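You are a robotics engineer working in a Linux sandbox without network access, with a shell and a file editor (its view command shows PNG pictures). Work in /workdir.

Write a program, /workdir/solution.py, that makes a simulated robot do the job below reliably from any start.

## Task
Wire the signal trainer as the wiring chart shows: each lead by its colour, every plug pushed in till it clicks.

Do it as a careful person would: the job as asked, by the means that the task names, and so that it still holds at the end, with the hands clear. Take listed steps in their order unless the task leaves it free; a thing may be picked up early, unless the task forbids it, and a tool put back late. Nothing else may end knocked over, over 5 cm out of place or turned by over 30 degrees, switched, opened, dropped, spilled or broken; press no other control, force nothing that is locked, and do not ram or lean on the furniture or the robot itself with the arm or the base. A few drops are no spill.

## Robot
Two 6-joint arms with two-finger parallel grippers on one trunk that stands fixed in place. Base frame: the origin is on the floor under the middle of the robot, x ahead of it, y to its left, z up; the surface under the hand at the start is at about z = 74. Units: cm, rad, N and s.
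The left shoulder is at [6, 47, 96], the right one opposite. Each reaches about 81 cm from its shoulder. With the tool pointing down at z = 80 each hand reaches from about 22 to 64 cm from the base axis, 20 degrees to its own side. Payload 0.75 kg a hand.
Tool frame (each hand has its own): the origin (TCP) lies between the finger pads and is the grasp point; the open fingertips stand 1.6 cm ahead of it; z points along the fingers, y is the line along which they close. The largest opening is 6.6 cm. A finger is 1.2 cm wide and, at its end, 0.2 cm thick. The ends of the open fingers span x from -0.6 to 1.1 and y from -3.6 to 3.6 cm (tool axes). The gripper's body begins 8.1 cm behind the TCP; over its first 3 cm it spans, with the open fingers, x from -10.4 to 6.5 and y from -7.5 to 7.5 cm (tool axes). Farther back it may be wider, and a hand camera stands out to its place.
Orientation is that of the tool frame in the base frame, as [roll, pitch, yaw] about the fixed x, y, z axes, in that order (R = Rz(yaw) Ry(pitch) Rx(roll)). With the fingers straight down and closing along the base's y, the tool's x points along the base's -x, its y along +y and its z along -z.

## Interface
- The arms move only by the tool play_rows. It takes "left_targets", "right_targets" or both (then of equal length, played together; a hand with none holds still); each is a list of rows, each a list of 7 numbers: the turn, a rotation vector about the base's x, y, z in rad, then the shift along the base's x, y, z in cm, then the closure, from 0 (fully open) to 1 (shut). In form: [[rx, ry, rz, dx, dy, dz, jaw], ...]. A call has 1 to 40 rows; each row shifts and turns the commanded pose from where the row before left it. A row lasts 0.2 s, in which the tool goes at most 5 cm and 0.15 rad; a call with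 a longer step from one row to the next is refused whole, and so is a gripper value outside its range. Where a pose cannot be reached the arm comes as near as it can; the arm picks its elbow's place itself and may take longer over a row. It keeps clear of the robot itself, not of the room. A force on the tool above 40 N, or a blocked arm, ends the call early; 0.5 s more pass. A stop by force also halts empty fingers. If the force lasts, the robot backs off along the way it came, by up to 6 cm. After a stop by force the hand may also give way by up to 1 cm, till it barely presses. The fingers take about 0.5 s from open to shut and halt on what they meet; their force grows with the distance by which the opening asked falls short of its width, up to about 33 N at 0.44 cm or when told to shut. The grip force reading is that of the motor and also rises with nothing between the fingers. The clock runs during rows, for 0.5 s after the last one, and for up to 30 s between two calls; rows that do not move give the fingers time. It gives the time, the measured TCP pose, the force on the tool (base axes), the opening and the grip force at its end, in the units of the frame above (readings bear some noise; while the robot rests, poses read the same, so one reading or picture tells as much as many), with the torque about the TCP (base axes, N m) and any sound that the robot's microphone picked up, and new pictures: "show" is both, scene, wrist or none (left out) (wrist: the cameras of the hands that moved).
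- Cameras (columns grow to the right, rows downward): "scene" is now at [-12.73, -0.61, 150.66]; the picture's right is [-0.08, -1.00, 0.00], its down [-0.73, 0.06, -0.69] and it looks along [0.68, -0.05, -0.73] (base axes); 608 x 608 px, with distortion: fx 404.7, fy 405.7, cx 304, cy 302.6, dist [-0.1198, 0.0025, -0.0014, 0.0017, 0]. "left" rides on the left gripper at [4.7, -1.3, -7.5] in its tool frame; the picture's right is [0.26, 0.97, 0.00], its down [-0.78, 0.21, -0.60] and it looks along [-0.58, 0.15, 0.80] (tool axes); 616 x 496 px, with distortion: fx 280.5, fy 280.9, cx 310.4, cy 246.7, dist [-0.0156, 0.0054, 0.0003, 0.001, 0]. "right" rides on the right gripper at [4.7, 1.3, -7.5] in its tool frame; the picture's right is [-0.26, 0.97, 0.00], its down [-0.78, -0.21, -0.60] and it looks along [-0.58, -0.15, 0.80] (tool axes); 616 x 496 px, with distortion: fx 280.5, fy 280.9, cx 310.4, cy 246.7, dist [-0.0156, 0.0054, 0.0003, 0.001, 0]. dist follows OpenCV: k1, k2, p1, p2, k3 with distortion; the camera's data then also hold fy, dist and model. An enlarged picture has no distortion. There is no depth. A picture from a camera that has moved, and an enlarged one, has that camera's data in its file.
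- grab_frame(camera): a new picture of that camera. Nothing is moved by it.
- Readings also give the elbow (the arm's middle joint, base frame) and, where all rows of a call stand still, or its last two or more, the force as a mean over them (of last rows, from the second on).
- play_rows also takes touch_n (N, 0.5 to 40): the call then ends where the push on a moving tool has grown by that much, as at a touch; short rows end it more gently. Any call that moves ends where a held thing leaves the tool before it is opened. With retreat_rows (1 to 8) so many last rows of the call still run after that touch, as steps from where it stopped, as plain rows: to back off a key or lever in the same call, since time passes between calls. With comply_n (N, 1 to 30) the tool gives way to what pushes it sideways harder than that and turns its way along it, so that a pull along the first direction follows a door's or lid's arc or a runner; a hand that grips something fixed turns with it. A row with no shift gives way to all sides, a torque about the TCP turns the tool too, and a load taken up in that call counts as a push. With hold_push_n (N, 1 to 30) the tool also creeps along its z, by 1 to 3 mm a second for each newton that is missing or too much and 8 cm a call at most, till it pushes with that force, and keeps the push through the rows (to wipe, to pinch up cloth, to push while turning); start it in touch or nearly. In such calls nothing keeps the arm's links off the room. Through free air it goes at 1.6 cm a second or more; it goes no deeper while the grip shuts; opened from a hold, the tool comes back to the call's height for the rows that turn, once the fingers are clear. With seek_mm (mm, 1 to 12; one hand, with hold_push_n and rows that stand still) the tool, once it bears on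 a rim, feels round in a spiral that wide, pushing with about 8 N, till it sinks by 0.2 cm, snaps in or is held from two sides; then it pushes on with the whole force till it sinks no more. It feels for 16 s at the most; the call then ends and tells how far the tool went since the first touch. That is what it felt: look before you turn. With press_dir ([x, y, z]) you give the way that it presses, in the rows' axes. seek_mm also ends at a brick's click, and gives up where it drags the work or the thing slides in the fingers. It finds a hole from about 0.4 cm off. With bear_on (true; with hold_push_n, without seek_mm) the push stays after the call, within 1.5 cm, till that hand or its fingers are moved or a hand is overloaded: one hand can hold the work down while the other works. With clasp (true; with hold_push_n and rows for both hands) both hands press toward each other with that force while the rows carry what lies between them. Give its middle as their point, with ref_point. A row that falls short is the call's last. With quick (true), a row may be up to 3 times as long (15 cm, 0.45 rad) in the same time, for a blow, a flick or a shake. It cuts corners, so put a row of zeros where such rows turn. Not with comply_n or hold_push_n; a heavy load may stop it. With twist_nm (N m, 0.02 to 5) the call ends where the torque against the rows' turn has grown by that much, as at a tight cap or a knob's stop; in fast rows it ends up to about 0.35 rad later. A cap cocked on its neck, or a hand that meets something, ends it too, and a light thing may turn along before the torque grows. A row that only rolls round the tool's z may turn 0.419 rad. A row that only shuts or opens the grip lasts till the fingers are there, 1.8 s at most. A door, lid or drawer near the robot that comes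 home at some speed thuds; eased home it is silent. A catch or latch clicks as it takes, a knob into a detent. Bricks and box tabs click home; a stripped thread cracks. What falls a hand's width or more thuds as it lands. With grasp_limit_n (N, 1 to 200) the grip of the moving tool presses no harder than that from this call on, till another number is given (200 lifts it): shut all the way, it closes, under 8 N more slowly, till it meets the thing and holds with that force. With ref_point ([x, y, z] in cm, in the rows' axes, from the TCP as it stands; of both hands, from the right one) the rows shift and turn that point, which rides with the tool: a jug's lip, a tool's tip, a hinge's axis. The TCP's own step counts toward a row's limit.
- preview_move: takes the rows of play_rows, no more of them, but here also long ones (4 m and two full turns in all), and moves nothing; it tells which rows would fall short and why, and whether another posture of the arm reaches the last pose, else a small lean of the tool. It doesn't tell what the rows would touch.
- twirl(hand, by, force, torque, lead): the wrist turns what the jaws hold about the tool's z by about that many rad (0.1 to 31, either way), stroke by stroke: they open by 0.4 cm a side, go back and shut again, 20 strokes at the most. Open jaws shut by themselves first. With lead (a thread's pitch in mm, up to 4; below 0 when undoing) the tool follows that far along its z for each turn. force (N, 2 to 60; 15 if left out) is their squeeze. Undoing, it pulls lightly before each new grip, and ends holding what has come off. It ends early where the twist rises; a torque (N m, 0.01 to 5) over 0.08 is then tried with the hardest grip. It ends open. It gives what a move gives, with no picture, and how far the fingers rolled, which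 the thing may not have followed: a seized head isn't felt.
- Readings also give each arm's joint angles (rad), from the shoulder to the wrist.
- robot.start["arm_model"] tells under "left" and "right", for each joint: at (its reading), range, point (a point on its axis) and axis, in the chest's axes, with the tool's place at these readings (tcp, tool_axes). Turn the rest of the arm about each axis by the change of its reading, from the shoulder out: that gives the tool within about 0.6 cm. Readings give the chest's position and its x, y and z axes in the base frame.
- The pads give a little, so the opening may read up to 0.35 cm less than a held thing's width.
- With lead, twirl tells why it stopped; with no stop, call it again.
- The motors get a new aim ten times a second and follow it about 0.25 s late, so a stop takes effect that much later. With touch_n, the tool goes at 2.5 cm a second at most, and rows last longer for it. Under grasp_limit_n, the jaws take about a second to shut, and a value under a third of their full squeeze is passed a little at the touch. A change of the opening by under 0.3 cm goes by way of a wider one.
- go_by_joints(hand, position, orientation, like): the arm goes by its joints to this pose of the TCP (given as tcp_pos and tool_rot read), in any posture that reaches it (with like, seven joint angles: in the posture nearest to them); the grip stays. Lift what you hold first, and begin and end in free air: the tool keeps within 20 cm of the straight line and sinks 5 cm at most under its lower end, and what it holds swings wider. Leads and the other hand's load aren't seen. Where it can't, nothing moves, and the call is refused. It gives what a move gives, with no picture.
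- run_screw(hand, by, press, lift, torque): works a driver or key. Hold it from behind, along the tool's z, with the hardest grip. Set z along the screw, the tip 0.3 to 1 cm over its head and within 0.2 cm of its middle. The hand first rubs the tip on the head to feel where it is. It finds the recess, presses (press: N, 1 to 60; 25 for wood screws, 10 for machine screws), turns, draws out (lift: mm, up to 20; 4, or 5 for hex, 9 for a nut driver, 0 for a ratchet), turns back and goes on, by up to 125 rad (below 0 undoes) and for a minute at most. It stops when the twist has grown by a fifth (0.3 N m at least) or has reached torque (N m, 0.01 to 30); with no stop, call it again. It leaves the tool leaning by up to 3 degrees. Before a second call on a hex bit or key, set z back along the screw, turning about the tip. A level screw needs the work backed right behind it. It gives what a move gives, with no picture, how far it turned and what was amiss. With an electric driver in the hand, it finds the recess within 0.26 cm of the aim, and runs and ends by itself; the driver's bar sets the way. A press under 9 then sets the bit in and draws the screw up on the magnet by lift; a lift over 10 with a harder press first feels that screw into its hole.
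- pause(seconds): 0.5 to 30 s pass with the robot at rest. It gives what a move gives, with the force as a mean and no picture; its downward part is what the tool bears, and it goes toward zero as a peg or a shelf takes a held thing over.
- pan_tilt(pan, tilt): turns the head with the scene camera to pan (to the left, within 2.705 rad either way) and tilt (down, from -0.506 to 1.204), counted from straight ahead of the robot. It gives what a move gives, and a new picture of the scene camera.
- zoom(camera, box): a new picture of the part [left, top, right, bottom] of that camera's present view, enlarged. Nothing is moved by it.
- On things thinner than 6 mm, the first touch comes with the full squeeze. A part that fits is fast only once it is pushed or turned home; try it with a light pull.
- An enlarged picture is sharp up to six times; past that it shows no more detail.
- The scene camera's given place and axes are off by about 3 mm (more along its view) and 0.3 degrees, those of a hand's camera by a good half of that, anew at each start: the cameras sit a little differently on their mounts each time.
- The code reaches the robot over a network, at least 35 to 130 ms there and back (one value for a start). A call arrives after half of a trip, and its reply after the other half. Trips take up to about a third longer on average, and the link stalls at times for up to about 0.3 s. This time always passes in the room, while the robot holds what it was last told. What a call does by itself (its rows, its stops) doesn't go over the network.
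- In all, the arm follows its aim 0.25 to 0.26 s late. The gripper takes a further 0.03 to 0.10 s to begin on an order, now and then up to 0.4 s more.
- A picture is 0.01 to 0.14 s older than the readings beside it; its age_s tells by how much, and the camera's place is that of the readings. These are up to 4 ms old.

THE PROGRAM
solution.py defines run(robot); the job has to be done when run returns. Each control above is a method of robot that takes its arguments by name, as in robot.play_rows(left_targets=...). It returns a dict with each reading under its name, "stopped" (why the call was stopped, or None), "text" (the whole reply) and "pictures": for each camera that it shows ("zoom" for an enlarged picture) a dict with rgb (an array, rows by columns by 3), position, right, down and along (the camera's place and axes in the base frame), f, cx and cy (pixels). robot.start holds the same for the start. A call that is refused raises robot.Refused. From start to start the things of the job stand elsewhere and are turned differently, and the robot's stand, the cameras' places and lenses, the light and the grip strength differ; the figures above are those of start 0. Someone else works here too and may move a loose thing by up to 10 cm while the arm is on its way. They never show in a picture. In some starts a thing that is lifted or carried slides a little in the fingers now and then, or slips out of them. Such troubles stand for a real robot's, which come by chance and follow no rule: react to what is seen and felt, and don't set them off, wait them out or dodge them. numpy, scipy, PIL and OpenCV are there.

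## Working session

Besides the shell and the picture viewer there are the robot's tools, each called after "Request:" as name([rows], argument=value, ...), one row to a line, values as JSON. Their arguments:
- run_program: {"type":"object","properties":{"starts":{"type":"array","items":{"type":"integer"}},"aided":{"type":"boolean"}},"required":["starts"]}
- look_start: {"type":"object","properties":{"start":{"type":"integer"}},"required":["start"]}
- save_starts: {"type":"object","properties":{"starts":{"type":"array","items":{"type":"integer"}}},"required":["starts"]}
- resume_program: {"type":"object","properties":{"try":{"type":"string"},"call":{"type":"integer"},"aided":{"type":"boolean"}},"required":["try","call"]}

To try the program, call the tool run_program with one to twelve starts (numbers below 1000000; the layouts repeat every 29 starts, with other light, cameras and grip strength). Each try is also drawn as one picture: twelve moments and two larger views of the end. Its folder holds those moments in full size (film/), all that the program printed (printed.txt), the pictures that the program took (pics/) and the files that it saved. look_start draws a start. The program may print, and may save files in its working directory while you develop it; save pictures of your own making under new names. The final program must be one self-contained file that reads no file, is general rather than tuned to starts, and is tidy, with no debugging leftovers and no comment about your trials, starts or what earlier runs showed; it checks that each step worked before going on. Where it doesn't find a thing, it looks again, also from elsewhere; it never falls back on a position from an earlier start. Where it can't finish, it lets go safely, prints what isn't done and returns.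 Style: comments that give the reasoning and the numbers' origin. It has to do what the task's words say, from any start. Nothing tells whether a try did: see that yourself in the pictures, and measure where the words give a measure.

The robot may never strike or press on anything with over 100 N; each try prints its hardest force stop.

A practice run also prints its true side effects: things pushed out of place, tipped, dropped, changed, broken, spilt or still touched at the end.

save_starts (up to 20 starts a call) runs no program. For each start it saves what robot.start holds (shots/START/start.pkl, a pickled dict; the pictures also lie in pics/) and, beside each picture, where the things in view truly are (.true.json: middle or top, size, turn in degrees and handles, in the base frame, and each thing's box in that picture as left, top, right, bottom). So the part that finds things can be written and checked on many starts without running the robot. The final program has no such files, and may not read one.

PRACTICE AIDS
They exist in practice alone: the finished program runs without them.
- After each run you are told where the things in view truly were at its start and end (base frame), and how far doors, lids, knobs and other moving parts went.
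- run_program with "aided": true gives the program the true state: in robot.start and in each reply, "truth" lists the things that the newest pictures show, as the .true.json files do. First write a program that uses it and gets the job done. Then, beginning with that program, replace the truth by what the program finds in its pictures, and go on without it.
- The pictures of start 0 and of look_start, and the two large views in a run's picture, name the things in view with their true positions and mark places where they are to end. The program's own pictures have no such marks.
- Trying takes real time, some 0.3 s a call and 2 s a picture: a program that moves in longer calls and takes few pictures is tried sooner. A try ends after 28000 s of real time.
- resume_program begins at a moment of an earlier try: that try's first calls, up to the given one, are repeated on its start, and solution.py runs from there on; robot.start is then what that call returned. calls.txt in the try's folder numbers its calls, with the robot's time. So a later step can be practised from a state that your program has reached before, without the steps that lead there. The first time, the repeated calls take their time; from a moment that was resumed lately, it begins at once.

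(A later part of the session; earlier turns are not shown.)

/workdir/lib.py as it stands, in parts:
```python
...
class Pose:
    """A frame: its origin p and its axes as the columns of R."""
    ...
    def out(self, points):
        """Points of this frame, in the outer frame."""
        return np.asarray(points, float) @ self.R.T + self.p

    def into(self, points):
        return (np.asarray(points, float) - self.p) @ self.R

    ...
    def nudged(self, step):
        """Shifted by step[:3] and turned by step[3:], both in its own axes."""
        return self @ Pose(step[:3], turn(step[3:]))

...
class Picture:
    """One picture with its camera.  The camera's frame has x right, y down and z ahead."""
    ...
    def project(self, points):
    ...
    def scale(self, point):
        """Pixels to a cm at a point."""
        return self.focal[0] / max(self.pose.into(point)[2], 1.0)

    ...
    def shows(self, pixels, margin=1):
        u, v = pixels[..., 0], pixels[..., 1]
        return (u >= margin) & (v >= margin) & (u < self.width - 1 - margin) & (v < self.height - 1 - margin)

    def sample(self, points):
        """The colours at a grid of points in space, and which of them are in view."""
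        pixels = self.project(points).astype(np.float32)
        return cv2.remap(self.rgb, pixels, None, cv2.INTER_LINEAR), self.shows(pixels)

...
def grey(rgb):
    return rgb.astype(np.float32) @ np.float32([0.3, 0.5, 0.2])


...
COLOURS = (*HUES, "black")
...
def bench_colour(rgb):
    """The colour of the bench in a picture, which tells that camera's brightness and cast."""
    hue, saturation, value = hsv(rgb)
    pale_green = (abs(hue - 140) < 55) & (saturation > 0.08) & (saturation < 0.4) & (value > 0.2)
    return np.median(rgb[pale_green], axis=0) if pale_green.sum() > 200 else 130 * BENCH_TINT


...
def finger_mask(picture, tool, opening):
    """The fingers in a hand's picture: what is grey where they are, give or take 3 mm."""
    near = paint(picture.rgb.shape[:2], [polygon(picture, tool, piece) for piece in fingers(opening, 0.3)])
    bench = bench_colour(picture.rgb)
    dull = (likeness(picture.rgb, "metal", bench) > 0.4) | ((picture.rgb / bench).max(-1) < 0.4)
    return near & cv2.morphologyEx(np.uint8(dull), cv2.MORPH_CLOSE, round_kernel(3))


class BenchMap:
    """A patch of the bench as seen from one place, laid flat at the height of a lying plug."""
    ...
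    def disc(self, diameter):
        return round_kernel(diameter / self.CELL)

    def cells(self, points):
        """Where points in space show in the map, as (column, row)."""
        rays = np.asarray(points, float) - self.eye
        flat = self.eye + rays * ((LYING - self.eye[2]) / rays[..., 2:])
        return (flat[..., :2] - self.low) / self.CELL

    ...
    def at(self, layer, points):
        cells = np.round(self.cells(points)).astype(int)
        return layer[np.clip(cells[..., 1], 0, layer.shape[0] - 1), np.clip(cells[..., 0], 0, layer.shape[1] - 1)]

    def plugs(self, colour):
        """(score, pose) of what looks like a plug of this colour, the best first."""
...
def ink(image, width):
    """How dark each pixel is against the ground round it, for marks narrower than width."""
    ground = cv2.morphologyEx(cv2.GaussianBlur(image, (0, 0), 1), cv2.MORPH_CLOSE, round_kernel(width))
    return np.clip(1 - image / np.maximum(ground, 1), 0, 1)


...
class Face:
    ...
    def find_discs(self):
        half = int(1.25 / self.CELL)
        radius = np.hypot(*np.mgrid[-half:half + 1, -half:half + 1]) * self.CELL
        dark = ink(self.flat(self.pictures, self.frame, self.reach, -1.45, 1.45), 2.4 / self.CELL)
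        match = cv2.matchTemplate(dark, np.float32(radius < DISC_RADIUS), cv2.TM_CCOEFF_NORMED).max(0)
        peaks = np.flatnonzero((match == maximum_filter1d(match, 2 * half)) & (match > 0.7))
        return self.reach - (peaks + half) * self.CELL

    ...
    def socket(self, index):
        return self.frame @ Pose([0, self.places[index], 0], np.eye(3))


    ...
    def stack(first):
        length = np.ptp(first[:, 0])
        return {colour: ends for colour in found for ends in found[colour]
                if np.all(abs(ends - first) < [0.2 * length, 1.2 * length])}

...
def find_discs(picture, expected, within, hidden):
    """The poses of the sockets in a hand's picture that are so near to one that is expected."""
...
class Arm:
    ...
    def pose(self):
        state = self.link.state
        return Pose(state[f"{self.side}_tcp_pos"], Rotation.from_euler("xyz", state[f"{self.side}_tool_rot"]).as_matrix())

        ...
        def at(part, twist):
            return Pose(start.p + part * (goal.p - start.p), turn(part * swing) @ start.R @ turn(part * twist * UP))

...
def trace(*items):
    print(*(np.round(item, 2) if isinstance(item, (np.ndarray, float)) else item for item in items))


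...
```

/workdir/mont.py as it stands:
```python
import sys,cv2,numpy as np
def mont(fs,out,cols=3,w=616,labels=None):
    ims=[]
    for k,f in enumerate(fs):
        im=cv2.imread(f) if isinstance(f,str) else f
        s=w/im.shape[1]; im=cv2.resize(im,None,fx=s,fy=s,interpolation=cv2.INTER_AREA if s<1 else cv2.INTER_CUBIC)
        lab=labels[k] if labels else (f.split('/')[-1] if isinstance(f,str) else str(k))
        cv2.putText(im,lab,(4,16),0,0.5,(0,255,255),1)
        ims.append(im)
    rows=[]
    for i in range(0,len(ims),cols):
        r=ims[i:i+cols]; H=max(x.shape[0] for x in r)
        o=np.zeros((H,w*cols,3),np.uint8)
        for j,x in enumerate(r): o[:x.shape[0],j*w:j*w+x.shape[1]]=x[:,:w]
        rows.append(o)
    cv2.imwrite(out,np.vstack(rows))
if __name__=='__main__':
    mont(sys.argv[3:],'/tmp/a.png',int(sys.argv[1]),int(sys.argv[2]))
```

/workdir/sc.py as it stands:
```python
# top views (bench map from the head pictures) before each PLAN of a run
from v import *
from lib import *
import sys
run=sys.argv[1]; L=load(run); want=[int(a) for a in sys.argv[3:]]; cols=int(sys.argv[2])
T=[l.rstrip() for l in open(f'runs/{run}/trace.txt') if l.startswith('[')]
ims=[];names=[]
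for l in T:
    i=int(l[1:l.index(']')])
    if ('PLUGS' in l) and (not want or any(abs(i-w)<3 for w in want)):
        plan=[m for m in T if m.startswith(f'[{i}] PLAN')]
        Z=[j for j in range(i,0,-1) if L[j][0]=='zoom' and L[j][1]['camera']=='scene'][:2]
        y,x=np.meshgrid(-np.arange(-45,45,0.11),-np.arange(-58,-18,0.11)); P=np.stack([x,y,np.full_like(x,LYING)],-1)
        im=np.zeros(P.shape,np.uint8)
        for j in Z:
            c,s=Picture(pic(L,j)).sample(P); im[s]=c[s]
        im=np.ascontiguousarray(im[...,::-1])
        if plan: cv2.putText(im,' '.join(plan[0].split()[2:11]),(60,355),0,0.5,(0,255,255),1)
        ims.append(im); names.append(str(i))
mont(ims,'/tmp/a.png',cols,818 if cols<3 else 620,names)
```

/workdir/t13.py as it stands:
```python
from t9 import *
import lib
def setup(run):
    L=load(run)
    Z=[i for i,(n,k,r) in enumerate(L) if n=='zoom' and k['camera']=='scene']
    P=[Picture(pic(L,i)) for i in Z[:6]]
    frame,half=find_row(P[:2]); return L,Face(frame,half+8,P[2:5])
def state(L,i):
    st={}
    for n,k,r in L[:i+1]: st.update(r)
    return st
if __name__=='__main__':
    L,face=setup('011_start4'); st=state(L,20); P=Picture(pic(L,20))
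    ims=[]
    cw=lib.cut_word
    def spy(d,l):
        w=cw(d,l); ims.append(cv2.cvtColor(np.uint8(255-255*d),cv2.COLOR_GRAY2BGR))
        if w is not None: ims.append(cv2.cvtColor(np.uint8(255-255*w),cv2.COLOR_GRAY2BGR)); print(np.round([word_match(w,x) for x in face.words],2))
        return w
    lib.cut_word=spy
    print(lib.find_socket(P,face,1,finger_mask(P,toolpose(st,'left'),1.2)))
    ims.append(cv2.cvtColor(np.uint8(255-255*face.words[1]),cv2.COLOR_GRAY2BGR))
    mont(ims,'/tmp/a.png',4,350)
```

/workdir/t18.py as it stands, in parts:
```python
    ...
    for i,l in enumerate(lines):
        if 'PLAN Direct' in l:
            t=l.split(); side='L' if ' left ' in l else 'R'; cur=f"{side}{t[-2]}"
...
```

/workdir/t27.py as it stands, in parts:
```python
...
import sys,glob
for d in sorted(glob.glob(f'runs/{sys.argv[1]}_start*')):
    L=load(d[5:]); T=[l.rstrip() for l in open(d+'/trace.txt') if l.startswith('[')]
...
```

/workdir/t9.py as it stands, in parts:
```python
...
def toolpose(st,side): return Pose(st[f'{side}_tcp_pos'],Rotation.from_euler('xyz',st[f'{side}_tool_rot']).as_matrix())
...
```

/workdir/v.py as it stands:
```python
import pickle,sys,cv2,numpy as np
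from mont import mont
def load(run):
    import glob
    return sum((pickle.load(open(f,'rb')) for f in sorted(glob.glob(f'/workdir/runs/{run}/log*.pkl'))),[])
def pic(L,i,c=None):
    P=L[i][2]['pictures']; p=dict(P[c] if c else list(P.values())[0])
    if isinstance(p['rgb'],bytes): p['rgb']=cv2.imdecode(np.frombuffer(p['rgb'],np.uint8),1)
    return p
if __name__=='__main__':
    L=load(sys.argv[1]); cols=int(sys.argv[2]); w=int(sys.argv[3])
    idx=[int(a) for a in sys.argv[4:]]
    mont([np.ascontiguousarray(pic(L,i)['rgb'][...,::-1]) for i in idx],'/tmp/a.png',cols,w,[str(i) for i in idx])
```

View /tmp/a.png

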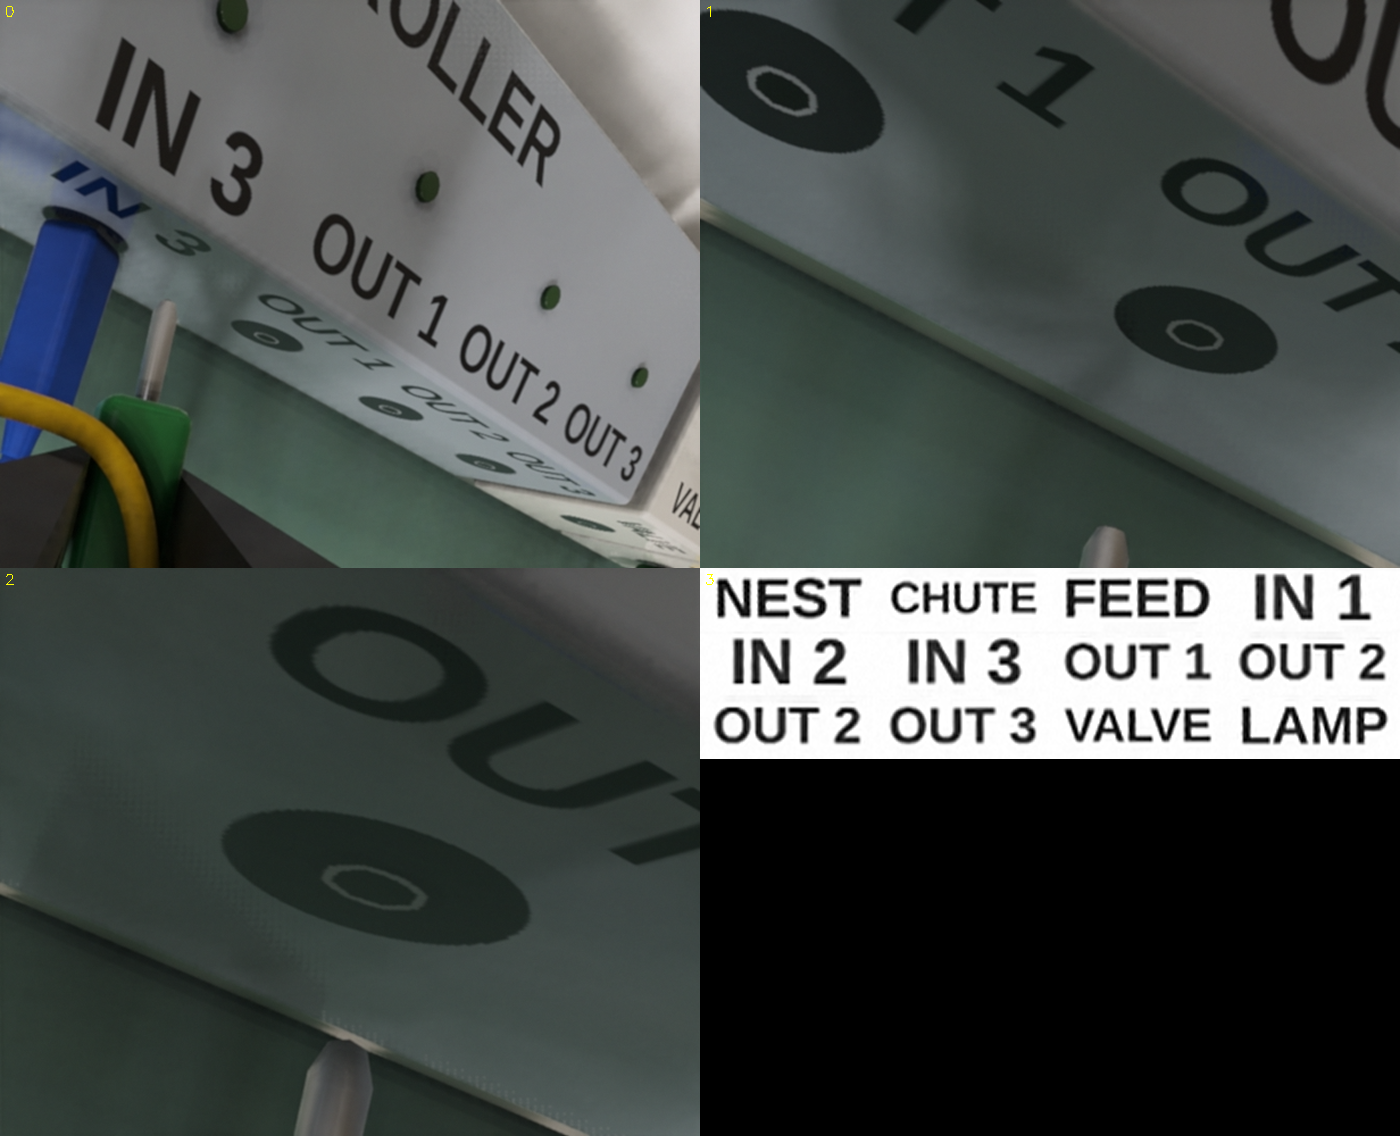

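```bash
cd /workdir; cat > t29.py <<'E'
from v import *
import sys
L=load(sys.argv[1]); a,b=int(sys.argv[2]),int(sys.argv[3])
for i in range(a,b+1):
    n,k,r=L[i]
    if n!='play_rows': print(i,n); continue
    s='left' if 'left_targets' in k else 'right'; R=np.array(k[s+'_targets'])
    print(i,s,len(R),'sum',R[:,:6].sum(0).round(2),'ask',round(6.6*(1-R[-1,6]),2),'at',r[s+'_tcp_pos'],'open',r[s+'_opening'],r[s+'_gripper_force'],'F',r[s+'_ft_force'],(r['stopped'] or '')[:40])
E
python3 t29.py 015_start16 316 330; python3 t29.py 015_start3 458 468; python3 t29.py 015_start1 462 471;  python3 v.py 015_start3 2 600 456 458; cp /tmp/a.png /tmp/b.png; ls runs/015_start16/film runs/015_start16 | head -40;  python3 sc.py 015_start16 3 279 305 260 220
```

```text
316 right 1 sum [0.  0.  0.  0.  0.  1.1] ask 1.6 at [40.31, -6.24, 75.73] open 1.58 0.1 F [-1.5, -2.0, 4.6] 
317 right 1 sum [0. 0. 0. 0. 0. 0.] ask 0.0 at [40.17, -6.28, 75.7] open 0.63 32.7 F [-1.5, -0.9, 4.0] 
318 right 3 sum [ 0.02 -0.02  0.    0.32  0.36  4.49] ask 0.0 at [39.98, -6.5, 78.27] open 0.63 33.1 F [2.3, 2.0, -6.4] 
319 right 17 sum [-0.12 -0.02 -1.71 -0.07 -7.55 -1.08] ask 0.0 at [40.82, -13.53, 79.39] open 0.63 33.1 F [3.2, 2.2, 3.2] 
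320 right 5 sum [ 0.02 -0.    0.01 -0.31 -0.02 -2.36] ask 0.0 at [40.74, -13.55, 77.14] open 0.63 32.8 F [4.3, 2.2, 4.6] 
321 right 1 sum [ 0.    0.01 -0.   -0.23 -0.   -0.51] ask 0.0 at [40.74, -13.59, 76.81] open 0.63 33.6 F [5.8, 4.5, 4.9] 
322 right 3 sum [ 0.    0.    0.   -0.13  0.6  -0.3 ] ask 0.0 at [40.74, -13.49, 76.26] open 0.63 32.8 F [-0.4, -5.6, 4.1] 
323 right 1 sum [-0.01  0.01  0.   -0.52 -0.42 -0.71] ask 0.0 at [40.61, -13.55, 75.93] open 0.63 32.8 F [5.1, 1.1, 5.8] 
324 right 1 sum [ 0.   0.   0.  -0.1 -0.  -0.5] ask 0.0 at [40.6, -13.57, 75.71] open 0.62 33.0 F [6.3, 0.9, 7.6] 
325 right 3 sum [ 0.    0.    0.   -0.09  0.02 -0.68] ask 0.0 at [40.68, -13.55, 75.63] open 0.63 33.2 F [1.5, -1.3, 19.3] 
326 right 1 sum [0.   0.   0.   0.   0.   0.96] ask 0.0 at [40.65, -13.55, 75.68] open 0.63 32.9 F [7.6, 3.2, 6.8] 
327 right 1 sum [0. 0. 0. 0. 0. 0.] ask 1.73 at [40.76, -13.49, 75.71] open 1.6 0.0 F [11.7, 7.1, 5.5] 
328 right 4 sum [ 0.02 -0.02  0.   -0.69  0.97  5.69] ask 1.73 at [40.01, -13.27, 80.05] open 1.6 0.0 F [16.3, 11.6, -7.1] 
329 right 11 sum [  0.24   0.16  -0.87  -9.98 -28.87  19.95] ask 1.73 at [40.29, -15.37, 84.8] open 1.28 0.1 F [-6.2, -7.1, 0.3] stopped in row 4 (right hand): the force
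458 zoom
459 left 1 sum [-0.   -0.   -0.01  0.15 -0.16 -0.61] ask 2.4 at [44.47, 11.13, 77.52] open 2.4 0.2 F [1.4, -1.6, 4.3] 
460 left 3 sum [-0.   -0.01 -0.    0.52 -0.29 -0.5 ] ask 2.4 at [44.89, 11.16, 76.82] open 2.38 0.5 F [-7.1, 8.9, 4.1] 
461 left 1 sum [ 0.    0.   -0.01 -0.35 -0.25 -0.53] ask 2.4 at [44.76, 11.2, 76.17] open 2.38 0.1 F [-6.6, 8.7, 3.3] 
462 left 1 sum [-0.   -0.    0.    0.06 -0.06 -0.27] ask 2.4 at [44.57, 10.85, 75.96] open 2.38 0.1 F [-5.0, 4.0, 3.3] 
463 left 3 sum [ 0.    0.01  0.01  0.22  0.83 -0.78] ask 2.4 at [44.65, 10.78, 75.95] open 2.43 1.3 F [1.4, -3.5, 13.4] 
464 left 1 sum [0.   0.   0.   0.   0.   0.59] ask 2.4 at [44.64, 10.78, 75.95] open 2.38 0.2 F [4.5, -7.0, 4.7] 
465 left 1 sum [0. 0. 0. 0. 0. 0.] ask 0.0 at [46.12, 11.7, 76.37] open 1.2 31.3 F [-1.1, 0.5, -0.1] stopped in row 1 (left hand): the force 
466 left 1 sum [0. 0. 0. 0. 0. 0.] ask 2.3 at [46.25, 11.69, 76.41] open 2.3 0.0 F [1.2, -1.7, -3.9] 
467 left 5 sum [ 0.    0.   -0.01 -1.15 -0.1   4.4 ] ask 2.3 at [45.73, 11.6, 80.7] open 2.3 0.0 F [6.3, -5.2, -6.6] 
468 left 12 sum [ -0.04   0.22   0.66 -15.7   30.54  19.3 ] ask 2.3 at [30.3, 41.54, 101.67] open 2.3 0.0 F [7.9, -1.5, 1.3] 
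462 left 8 sum [ 0.03  0.03  0.01 -0.61  1.7  -3.71] ask 0.0 at [35.33, 11.23, 77.57] open 1.2 33.0 F [18.2, -27.0, 2.8] 
463 left 4 sum [ 0.02  0.01  0.02 -0.51  0.83 -0.97] ask 0.0 at [35.04, 11.53, 76.9] open 1.23 34.4 F [21.3, -27.8, 3.1] 
464 left 3 sum [ 0.01  0.01  0.02 -0.01  0.7  -0.7 ] ask 0.0 at [34.98, 12.06, 76.26] open 1.26 35.0 F [14.3, -19.1, 2.8] 
465 left 1 sum [-0.    0.    0.   -0.37 -0.18 -0.46] ask 0.0 at [34.87, 12.06, 75.99] open 1.2 32.8 F [20.4, -25.0, 5.2] 
466 left 1 sum [-0.   -0.    0.   -0.05 -0.   -0.59] ask 0.0 at [34.85, 11.98, 75.73] open 1.2 33.0 F [18.2, -24.5, 10.7] 
467 left 1 sum [0.   0.   0.   0.   0.   0.42] ask 0.0 at [34.83, 12.03, 75.73] open 1.2 32.9 F [23.8, -30.4, 4.4] 
468 left 1 sum [0. 0. 0. 0. 0. 0.] ask 2.3 at [34.34, 12.64, 75.7] open 3.21 29.7 F [12.8, -18.0, 14.3] 
469 left 5 sum [-0.04 -0.02  0.   -1.3  -2.11  5.44] ask 2.3 at [32.81, 12.39, 79.02] open 3.18 30.2 F [11.2, -11.3, -6.2] 
470 left 13 sum [-0.54  0.16  1.19 -2.47 29.69 21.33] ask 2.3 at [32.51, 14.14, 84.71] open 2.29 0.3 F [-4.4, 6.4, 1.7] stopped in row 5 (left hand): the force 
runs/015_start16:
calls.txt
film
film.png
log00.pkl
log01.pkl
pics
printed.txt
solution.py
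trace.txt

runs/015_start16/film:
00_0s.png
01_37s.png
02_54s.png
03_84s.png
04_113s.png
05_136s.png
06_172s.png
07_205s.png
08_267s.png
09_336s.png
10_403s.png
11_490s.pngTraceback (most recent call last):
  File "/workdir/t29.py", line 5, in <module>
    n,k,r=L[i]
          ~^^^
IndexError: list index out of range
Traceback (most recent call last):
  File "/workdir/t29.py", line 5, in <module>
    n,k,r=L[i]
          ~^^^
IndexError: list index out of range
```

View /tmp/a.png

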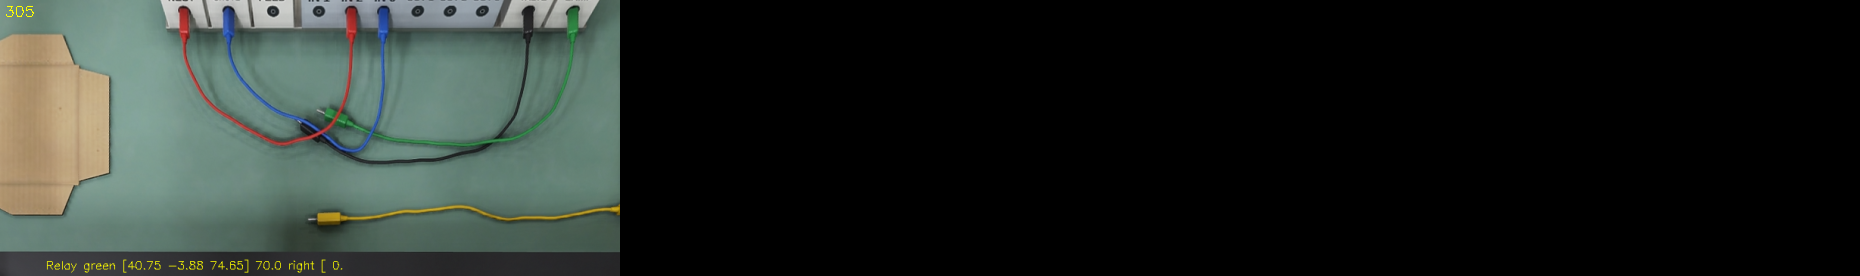

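View /tmp/b.png

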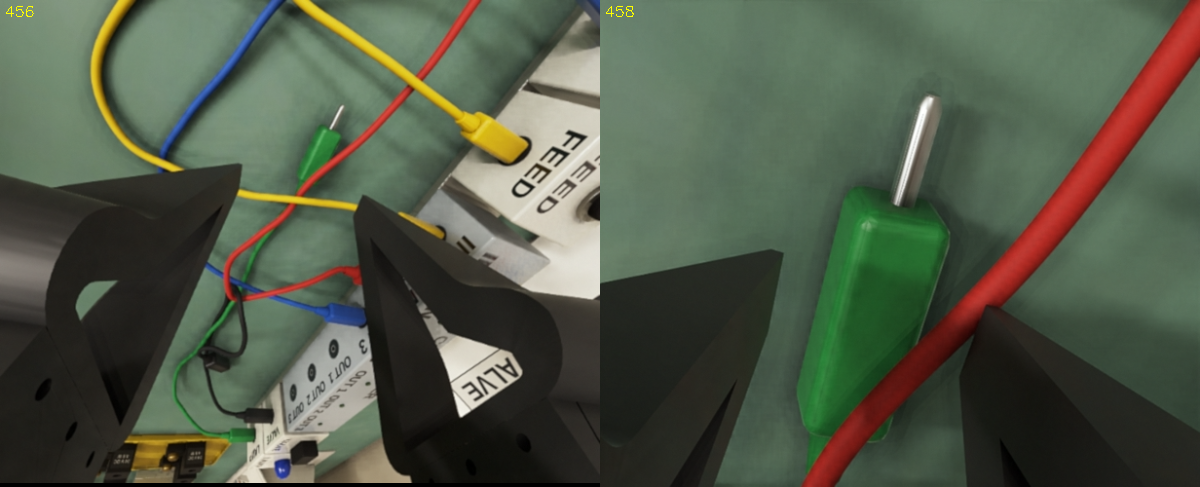

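```bash
cd /workdir; sed -n 1,39p src/d_trainer.py; cat t9.py; grep -l -i -E "left the tool|slip" runs/01[345]*/printed.txt runs/01[345]*/trace.txt; grep -h HEARD runs/015*/trace.txt | cut -d' ' -f2- | sort | uniq -c; cp -r src src_015
```

```text
# ---------------------------------------------------------------- the trainer and its chart

def blobs(mask, least):
    """The pixels (column, row) of each connected part of a mask that has at least so many."""
    count, labels, stats, _ = cv2.connectedComponentsWithStats(np.uint8(mask))
    for k in range(1, count):
        left, top, width, height, area = stats[k]
        if area >= least:
            yield np.argwhere(labels[top:top + height, left:left + width] == k)[:, ::-1] + [left, top]


def ink(image, width):
    """How dark each pixel is against the ground round it, for marks narrower than width."""
    ground = cv2.morphologyEx(cv2.GaussianBlur(image, (0, 0), 1), cv2.MORPH_CLOSE, round_kernel(width))
    return np.clip(1 - image / np.maximum(ground, 1), 0, 1)


def find_row(pictures):
    """The trainer's frame from its row of dark discs, and the row's ends along that frame's y.

    The frame's x points into the sockets, and its origin lies between the outer ones."""
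    spots = []
    for picture in pictures:
        scale = picture.focal[0] / 100      # pixels to a cm at the back of the bench
        for pixels in blobs(ink(grey(picture.rgb), 2.6 * scale) > 0.4, scale ** 2):
            flat = picture.on_level(pixels, SOCKET_HEIGHT)[:, :2]
            filled = len(pixels) / (cv2.contourArea(cv2.convexHull(np.int32(pixels))) + np.sqrt(3 * len(pixels)))
            # A filled circle's spread in any direction is half its radius.
            if filled > 0.85 and np.all(abs(2 * flat.std(0) / DISC_RADIUS - 1) < 0.25):
                spots.append(flat.mean(0))
    spots, row = np.array(spots).reshape(-1, 2), []
    for a, b in itertools.combinations(spots, 2):
        if abs(a[1] - b[1]) > max(8, 2 * abs(a[0] - b[0])):
            along = unit(b - a)
            near = spots[(abs((spots - a) @ [along[1], -along[0]]) < 0.2) & (abs((spots - a) @ along) < 60)]
            row = max(row, near, key=len)
    if len(row) < 6:
from lib import *
from v import *
import sys
np.set_printoptions(precision=2, suppress=True, linewidth=220)
class R: pass
def toolpose(st,side): return Pose(st[f'{side}_tcp_pos'],Rotation.from_euler('xyz',st[f'{side}_tool_rot']).as_matrix())
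def analyse(run,lo=0,hi=10**9):
    L=load(run); rb=R(); rb.start=L[0][2]; link=Link(rb); arms={s:Arm(link,s) for s in ('left','right')}
    cmd={s:arms[s].pose for s in arms}
    for i,(n,k,r) in enumerate(L[1:],1):
        before={s:arms[s].pose for s in arms}
        link.state.update(r)
        if n=='play_rows':
            for s in arms:
                if f'{s}_targets' in k:
                    rows=np.array(k[f'{s}_targets']); a=arms[s]
                    for row in rows: cmd[s]=Pose(cmd[s].p+row[3:6],turn(row[:3])@cmd[s].R)
                    if lo<=i<=hi: print(i,s[0],len(rows),'cmd',rows[:,3:6].sum(0),'got',a.pose.p-before[s].p,'lead mrad',((a.posture(cmd[s]).angles-a.posture(a.pose).angles)*1000).round(1),'went',((a.posture(a.pose).angles-a.posture(before[s]).angles)*1000).round(1),'rot',(turn_between(a.pose.R,cmd[s].R)*1000).round(0),r[f'{s}_ft_force'],r['stopped'] or '')
if __name__=='__main__':
    analyse(sys.argv[1],*map(int,sys.argv[2:]))
      2 HEARD pop
      2 HEARD thud
```

```bash
cd /workdir; cat > t30.py <<'E'
from t13 import *
import glob,time,re
from scipy.optimize import least_squares
def strip(face):
    y,z=np.meshgrid(np.arange(-8,8,0.1),np.arange(-1.2,2.75,0.1))
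    return np.stack([np.zeros_like(y),y,z],-1)
def marks(picture,pose,P):
    c,shown=picture.sample(pose.out(P)); return grey(c),shown
def align(face,picture,hidden,disc,index,filled,dbg=None):
    P=strip(face); 
    known=np.zeros(P.shape[:2],np.float32)
    for pc in face.pictures:
        c,s=pc.sample(face.socket(index).out(P)); s=s.all(0); known[:,s]=grey(c)[:,s]
    wanted=ink(known,21)
    dark=ink(grey(picture.rgb),1.6*picture.scale(disc.p))
    px=np.float32(picture.project(disc.out(P)))
    use=picture.shows(px,5)&(cv2.remap(hidden,px,None,cv2.INTER_NEAREST)==0)
    yy=P[...,1]+face.places[index]
    use&=(yy<face.places.max()+2.4)&(yy>face.places.min()-2.4)
    for k in filled: use&=(abs(yy-face.places[k])>1.6)|(P[...,2]>1.1)
    spread=np.array([1.5,1.5,1.5,0.05,0.07,0.07])
    def norm(im,blur):
        v=cv2.GaussianBlur(im*use,(0,0),blur)[use]; v=v-v.mean(); return v/(np.linalg.norm(v)+1e-6)
    def seen(step): return cv2.remap(dark,np.float32(picture.project(disc.nudged(step).out(P))),None,cv2.INTER_LINEAR,borderMode=cv2.BORDER_REPLICATE)
    ray=disc.into(picture.pose.p)
    w=norm(wanted,2.5)
    step=max((np.r_[s*ray,0,0,0] for s in np.arange(-0.24,0.17,0.04)),key=lambda st:norm(seen(st),2.5)@w)
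    for blur in (2.5,1.0):
        w=norm(wanted,blur)
        for it in range(4):
            v=norm(seen(step),blur)
            J=np.array([norm(seen(step+d),blur)-v for d in np.diag(spread*0.02)]).T/0.02
            step=step+spread*np.linalg.solve(J.T@J+0.01*np.eye(6),J.T@(w-v)-0.01*step/spread)
    if dbg is not None: dbg.append(np.vstack([wanted*use,seen(step)*use])[::-1,::-1])
    return norm(seen(step),1.0)@w,disc.nudged(step)
if __name__=='__main__':
  for d in sorted(glob.glob(f'runs/{sys.argv[1]}')):
    L,face=setup(d[5:]); T=[l.rstrip() for l in open(d+'/trace.txt') if l.startswith('[')]
    filled=[]
    for n,l in enumerate(T):
        if 'seated' in l: filled.append(int(l.split()[2]))
        if 'PLAN Direct' in l: side='left' if 'left' in l else 'right'; index=int(l.split()[-2])
        if '  socket' in l:
            i=int(l[1:l.index(']')]); st=state(L,i); P=Picture(pic(L,i)); hid=finger_mask(P,toolpose(st,side),1.2)
            exp=face.socket(index); disc=next(find_discs(P,exp,4.5,hid)); t=time.time(); dbg=[]
            res={k:align(face,P,hid,disc,k,set(filled),dbg) for k in range(max(index-1,0),min(index+2,11))}
            k=max(res,key=lambda k:res[k][0]); sock=res[k][1]@Pose([0,face.places[index]-face.places[k],0],np.eye(3))
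            nxt=[m for m in T[n:] if 'found' in m][:1]
            old=np.array([float(v) for v in re.findall(r'-?\d+\.?\d*',l.split('socket')[1])]); fnd=np.array([float(v) for v in re.findall(r'-?\d+\.?\d*',nxt[0].split('found')[1])][:3]) if nxt else np.zeros(3)
            sc=sorted([r[0] for r in res.values()])
            print(d[9:],i,index,k,'best %.2f next %.2f'%(sc[-1],sc[-2]),'new err',exp.into(sock.p)-old[:3]-fnd,'old err',-fnd,'%.1fs'%(time.time()-t))
            if len(sys.argv)>2 and i==int(sys.argv[2]): mont([cv2.cvtColor(np.uint8(255-255*x),cv2.COLOR_GRAY2BGR) for x in dbg],'/tmp/a.png',3,500)
E
python3 t30.py '015_start[869]' 221
```

```text
start6 26 9 9 best 0.92 next 0.76 new err [-0.22  0.07  0.21] old err [-0.1   0.1  -0.19] 0.5s
start6 90 8 8 best 0.54 next 0.50 new err [-0.21  0.21 -0.04] old err [-0.22  0.1  -0.02] 0.6s
start6 168 6 6 best 0.96 next 0.87 new err [-0.24  0.27 -0.27] old err [-0.3   0.39 -0.15] 0.6s
start6 211 1 1 best 0.97 next 0.89 new err [-0.02  0.62  0.2 ] old err [ 0.08  0.62 -0.2 ] 0.4s
start6 250 10 10 best 0.98 next 0.47 new err [-0.17  0.11  0.34] old err [-0.02  0.11 -0.21] 0.3s
start6 289 5 5 best 0.96 next 0.85 new err [-0.25 -0.08  0.36] old err [-0.16  0.05  0.1 ] 0.4s
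start6 328 2 2 best 0.95 next 0.74 new err [0.06 0.54 0.04] old err [ 0.08  0.52 -0.12] 0.4s
start6 365 0 0 best 0.93 next 0.40 new err [ 0.04  0.42 -0.27] old err [-0.01  0.41 -0.18] 0.4s
start6 405 4 4 best 0.92 next 0.53 new err [-0.12  0.09  0.06] old err [-0.16  0.04  0.07] 0.6s
start6 475 3 3 best 0.96 next 0.42 new err [-0.07  0.57  0.12] old err [-0.05  0.54  0.03] 0.5s
start8 25 1 1 best 0.96 next 0.89 new err [-0.22  0.57  0.13] old err [-0.1   0.56 -0.4 ] 0.3s
start8 64 5 5 best 0.96 next 0.84 new err [-0.12  0.21  0.28] old err [ 0.02  0.46 -0.15] 0.5s
start8 101 2 2 best 0.95 next 0.77 new err [-0.14  0.37  0.04] old err [-0.07  0.36 -0.28] 0.5s
start8 143 10 10 best 0.98 next 0.71 new err [-0.31  0.33  0.13] old err [-0.34  0.34  0.1 ] 0.2s
start8 182 0 0 best 0.91 next 0.37 new err [-0.04  0.56 -0.53] old err [-0.13  0.52 -0.3 ] 0.2s
start8 221 6 7 best 0.90 next 0.61 new err [-0.46  4.81  0.22] old err [-1.3   2.52  2.15] 0.6s
start8 310 3 3 best 0.94 next 0.51 new err [-0.13  0.38  0.16] old err [-0.06  0.36 -0.11] 0.5s
start8 402 4 4 best 0.95 next 0.63 new err [-0.13  0.47 -0.02] old err [-0.14  0.47 -0.07] 0.6s
start8 488 9 9 best 0.93 next 0.76 new err [-0.25  0.21 -0.24] old err [-0.23  0.22 -0.4 ] 0.5s
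start9 26 1 1 best 0.96 next 0.91 new err [-0.02  0.74  0.34] old err [ 0.13  0.66 -0.17] 0.4s
start9 66 10 10 best 0.96 next 0.60 new err [ 0.23 -0.06  0.52] old err [0.37 0.   0.05] 0.3s
start9 109 6 6 best 0.92 next 0.83 new err [ 0.63 -0.83 -0.84] old err [0.24 0.09 0.24] 0.5s
start9 139 5 5 best 0.98 next 0.86 new err [ 0.04 -0.29  0.67] old err [0.24 0.09 0.24] 0.5s
start9 229 9 9 best 0.86 next 0.63 new err [ 0.41  0.06 -0.07] old err [0.35 0.03 0.02] 0.4s
start9 268 6 6 best 0.93 next 0.83 new err [-0.19  0.65  0.07] old err [-0.19  0.67  0.03] 0.4s
start9 312 0 0 best 0.94 next 0.51 new err [0.19 0.72 0.21] old err [ 0.27  0.73 -0.09] 0.3s
start9 351 2 2 best 0.93 next 0.76 new err [ 0.15  0.63 -0.03] old err [ 0.17  0.6  -0.18] 0.5s
start9 438 3 3 best 0.98 next 0.45 new err [-0.    0.64  0.24] old err [ 0.09  0.57 -0.1 ] 0.5s
start9 524 8 8 best 0.93 next 0.44 new err [ 0.08 -0.09  0.64] old err [0.28 0.14 0.07] 0.5s
```

```bash
cd /workdir; python3 - <<'E'
s=open('t30.py').read()
s=s.replace("    return norm(seen(step),1.0)@w,disc.nudged(step)","""    a=norm(seen(step),1.0)@w
    use&=P[...,2]>1.1
    b=norm(seen(step),0.6)@norm(wanted,0.6)
    return (a+b)/2,disc.nudged(step),a,b""")
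s=s.replace("print(d[9:],i,index,k,'best %.2f next %.2f'%(sc[-1],sc[-2]),'new err',exp.into(sock.p)-old[:3]-fnd,'old err',-fnd,'%.1fs'%(time.time()-t))",
"""o=sorted(res.values(),key=lambda r:-r[0]); err=exp.into(sock.p)-old[:3]-fnd
            print(d[9:],i,index,k,'%.2f/%.2f lab %.2f/%.2f'%(o[0][2],o[1][2],o[0][3],o[1][3]),err if abs(err).max()>0.8 else '')""")
open('t30.py','w').write(s)
E
python3 t30.py '015_start*' > /tmp/o.txt; wc -l /tmp/o.txt; awk '{split($7,a,"/"); print a[1]-a[2], $0}' /tmp/o.txt | sort -n | head -22; awk '{split($7,a,"/"); print a[1], $0}' /tmp/o.txt | sort -n | head -8; grep '\[' /tmp/o.txt;  awk '$3!=$4' /tmp/o.txt
```

```text
116 /tmp/o.txt
-0.01 start6 90 8 8 0.54/0.50 lab 0.46/0.47 
0.15 start3 282 6 6 0.95/0.87 lab 0.88/0.73 
0.17 start0 320 5 5 0.99/0.85 lab 0.98/0.81 
0.17 start16 223 4 4 0.75/0.47 lab 0.53/0.36 [ 0.56  0.32 -0.94]
0.18 start16 26 5 5 0.97/0.89 lab 0.93/0.75 
0.19 start1 252 6 6 0.96/0.85 lab 0.91/0.72 
0.2 start0 478 4 4 0.80/0.64 lab 0.65/0.45 
0.2 start6 168 6 6 0.96/0.87 lab 0.91/0.71 
0.21 start9 109 6 6 0.92/0.83 lab 0.83/0.62 [ 0.63 -0.83 -0.84]
0.23 start2 100 5 5 0.95/0.81 lab 0.92/0.69 
0.23 start5 302 6 6 0.96/0.86 lab 0.95/0.72 
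0.23 start7 144 6 6 0.98/0.87 lab 0.97/0.74 
0.23 start9 268 6 6 0.93/0.83 lab 0.90/0.67 
0.24 start4 590 6 6 0.95/0.83 lab 0.92/0.68 
0.24 start5 100 1 1 0.91/0.83 lab 0.73/0.49 
0.25 start10 244 5 5 0.93/0.82 lab 0.85/0.60 
0.25 start2 63 6 6 0.95/0.87 lab 0.90/0.65 
0.25 start6 289 5 5 0.96/0.85 lab 0.94/0.69 
0.26 start7 394 4 4 0.95/0.83 lab 0.92/0.66 
0.27 start3 106 9 9 0.90/0.82 lab 0.75/0.48 
0.28 start5 62 5 5 0.97/0.87 lab 0.94/0.66 
0.29 start10 167 3 3 0.96/0.59 lab 0.94/0.65 
0.46 start6 90 8 8 0.54/0.50 lab 0.46/0.47 
0.53 start16 223 4 4 0.75/0.47 lab 0.53/0.36 [ 0.56  0.32 -0.94]
0.65 start0 478 4 4 0.80/0.64 lab 0.65/0.45 
0.68 start9 229 9 9 0.86/0.63 lab 0.68/0.38 
0.69 start2 221 0 0 0.91/0.47 lab 0.69/0.31 
0.70 start8 182 0 0 0.91/0.37 lab 0.70/0.33 
0.73 start1 361 0 0 0.93/0.34 lab 0.73/0.30 
0.73 start5 100 1 1 0.91/0.83 lab 0.73/0.49 
start16 223 4 4 0.75/0.47 lab 0.53/0.36 [ 0.56  0.32 -0.94]
start8 221 6 7 0.90/0.61 lab 0.80/0.24 [-0.46  4.81  0.22]
start9 109 6 6 0.92/0.83 lab 0.83/0.62 [ 0.63 -0.83 -0.84]
start8 221 6 7 0.90/0.61 lab 0.80/0.24 [-0.46  4.81  0.22]
```

```bash
cd /workdir; python3 - <<'E'
from t13 import *
L=load('015_start6')
ims=[]
for i,c in ((74,[35.6,-11.4,74.65]),(75,[35.6,-11.4,74.65]),(77,[35.5,-10.85,74.65]),(79,[35.5,-10.85,74.65]),(124,[36.6,-13.4,74.65]),(127,[36.6,-13.4,74.65])):
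    P=Picture(pic(L,i)); u=P.project(c); r=int(6*P.scale(c))
    if not P.shows(u): continue
    im=np.pad(P.rgb,((r,r),(r,r),(0,0)))[int(u[1]):int(u[1])+2*r,int(u[0]):int(u[0])+2*r]
    ims.append(cv2.resize(np.ascontiguousarray(im[...,::-1]),(400,400),interpolation=cv2.INTER_CUBIC)); print(i,P.rgb.shape,P.scale(c))
mont(ims,'/tmp/a.png',5,380)
print([t for t in L[75][2]['truth'] if 'black' in str(t)][:3])
E
```

```text
74 (608, 608, 3) 10.066218665086833
77 (496, 616, 3) 16.17732369834887
79 (500, 616, 3) 63.022648242685534
124 (608, 608, 3) 9.991897632925753
127 (496, 616, 3) 15.73882358933784
[{'name': 'black lead', 'centre': [34.4, -18.2, 75.3], 'corners': [[26.1, -17.1, 74.2], [49.8, -19.9, 77.6], [49.8, -19.9, 77.6], [28.6, -10.6, 74.4]], 'top_z': 77.6}, {'name': 'black plug', 'centre': [35.9, -11.5, 74.7], 'size': [1.3, 1.3, 5.8], 'yaw': 165.0, 'tilt': 89, 'foot_top_z': [74.0, 75.4]}, {'name': 'black plug', 'centre': [52.5, -19.9, 77.6], 'size': [1.3, 1.3, 5.8], 'yaw': 85.0, 'tilt': 90, 'foot_top_z': [76.9, 78.3]}]
```

View /tmp/a.png

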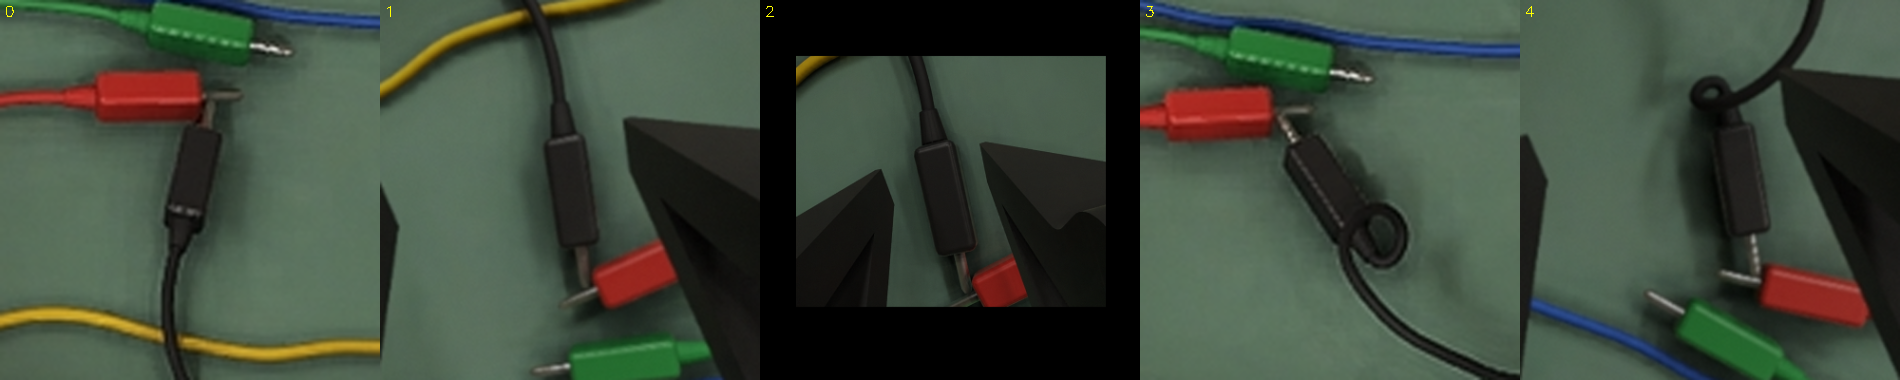

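```bash
cd /workdir; cat > t31.py <<'E'
from t13 import *
import glob,pickle
def lead_like(bench,pose):
    x,y=np.meshgrid(np.arange(2.2,4.1,0.125),np.arange(-0.25,0.3,0.125))
    body=np.median(bench.at(bench.rgb,pose.out(np.stack([x-3.15,y,np.full_like(x,0.3)],-1))).reshape(-1,3),axis=0)
    out=[]
    for s in (-1,1):
        d=np.linalg.norm(bench.at(bench.rgb,pose.out(np.stack([s*x,y,np.full_like(x,-0.15)],-1)))-body,axis=-1).min(0)
        out.append(np.mean(np.minimum(d/np.linalg.norm(bench.colour-body),0.6)))
    return out
if __name__=='__main__':
  res=[]
  for d in sorted(glob.glob(f'runs/{sys.argv[1]}')):
    L=load(d[5:]); T=[l.rstrip() for l in open(d+'/trace.txt') if l.startswith('[')]
    for l in T:
        if 'PLUGS' in l:
            i=int(l[1:l.index(']')]); Z=[j for j in range(i,0,-1) if L[j][0]=='zoom' and L[j][1]['camera']=='scene'][:2]
            P=[Picture(pic(L,j)) for j in Z]; bench=BenchMap(P,(16,-50),(53,50)); bench.colour=bench_colour(P[0].rgb)
            truth=[t for j in Z for t in L[j][2]['truth'] if t['name'].endswith('plug')]
            for colour in COLOURS:
                if colour+':' not in l: continue
                for score,pose in bench.plugs(colour)[:3]:
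                    if score>0.4 and any(t['name'].startswith(colour) and np.linalg.norm(pose.p[:2]-t['centre'][:2])<2 and t['centre'][2]<77 for t in truth):
                        c=bench.cells(pose.p).astype(int); im=np.pad(np.uint8(np.clip(bench.rgb,0,255)),((50,50),(50,50),(0,0)))[c[1]:c[1]+100,c[0]:c[0]+100]
                        res.append((d[9:],i,colour,score,pose.p,np.arctan2(pose.R[1,0],pose.R[0,0]),lead_like(bench,pose),im))
  pickle.dump(res,open(sys.argv[2],'wb'))
E
(python3 t31.py '015_start[0-4]' /tmp/r1.pkl & python3 t31.py '015_start[689]' /tmp/r2.pkl; wait) ; python3 - <<'E'
import pickle,numpy as np,cv2
from mont import mont
R=pickle.load(open('/tmp/r1.pkl','rb'))+pickle.load(open('/tmp/r2.pkl','rb'))
R.sort(key=lambda r:r[6][1]-r[6][0]); print(len(R),np.percentile([r[6][1]-r[6][0] for r in R],[5,10,25,50]))
ims=[];names=[];seen=[]
for r in R:
    if any(s[0]==r[0] and s[2]==r[2] and np.linalg.norm(s[4]-r[4])<0.6 for s in seen): continue
    seen.append(r)
    im=cv2.resize(np.ascontiguousarray(r[7][...,::-1]),(200,200),interpolation=cv2.INTER_CUBIC)
    cv2.circle(im,(int(100+60*np.cos(r[5])),int(100+60*np.sin(r[5]))),4,(255,255,255),-1)
    ims.append(im); names.append('%s %.2f %.2f %.2f'%(r[2][:3],r[3],*r[6]))
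    if len(ims)==24: break
mont(ims,'/tmp/a.png',8,220,names)
E
```

```text
668 [0.1771838  0.23884092 0.31192693 0.39792767]
```

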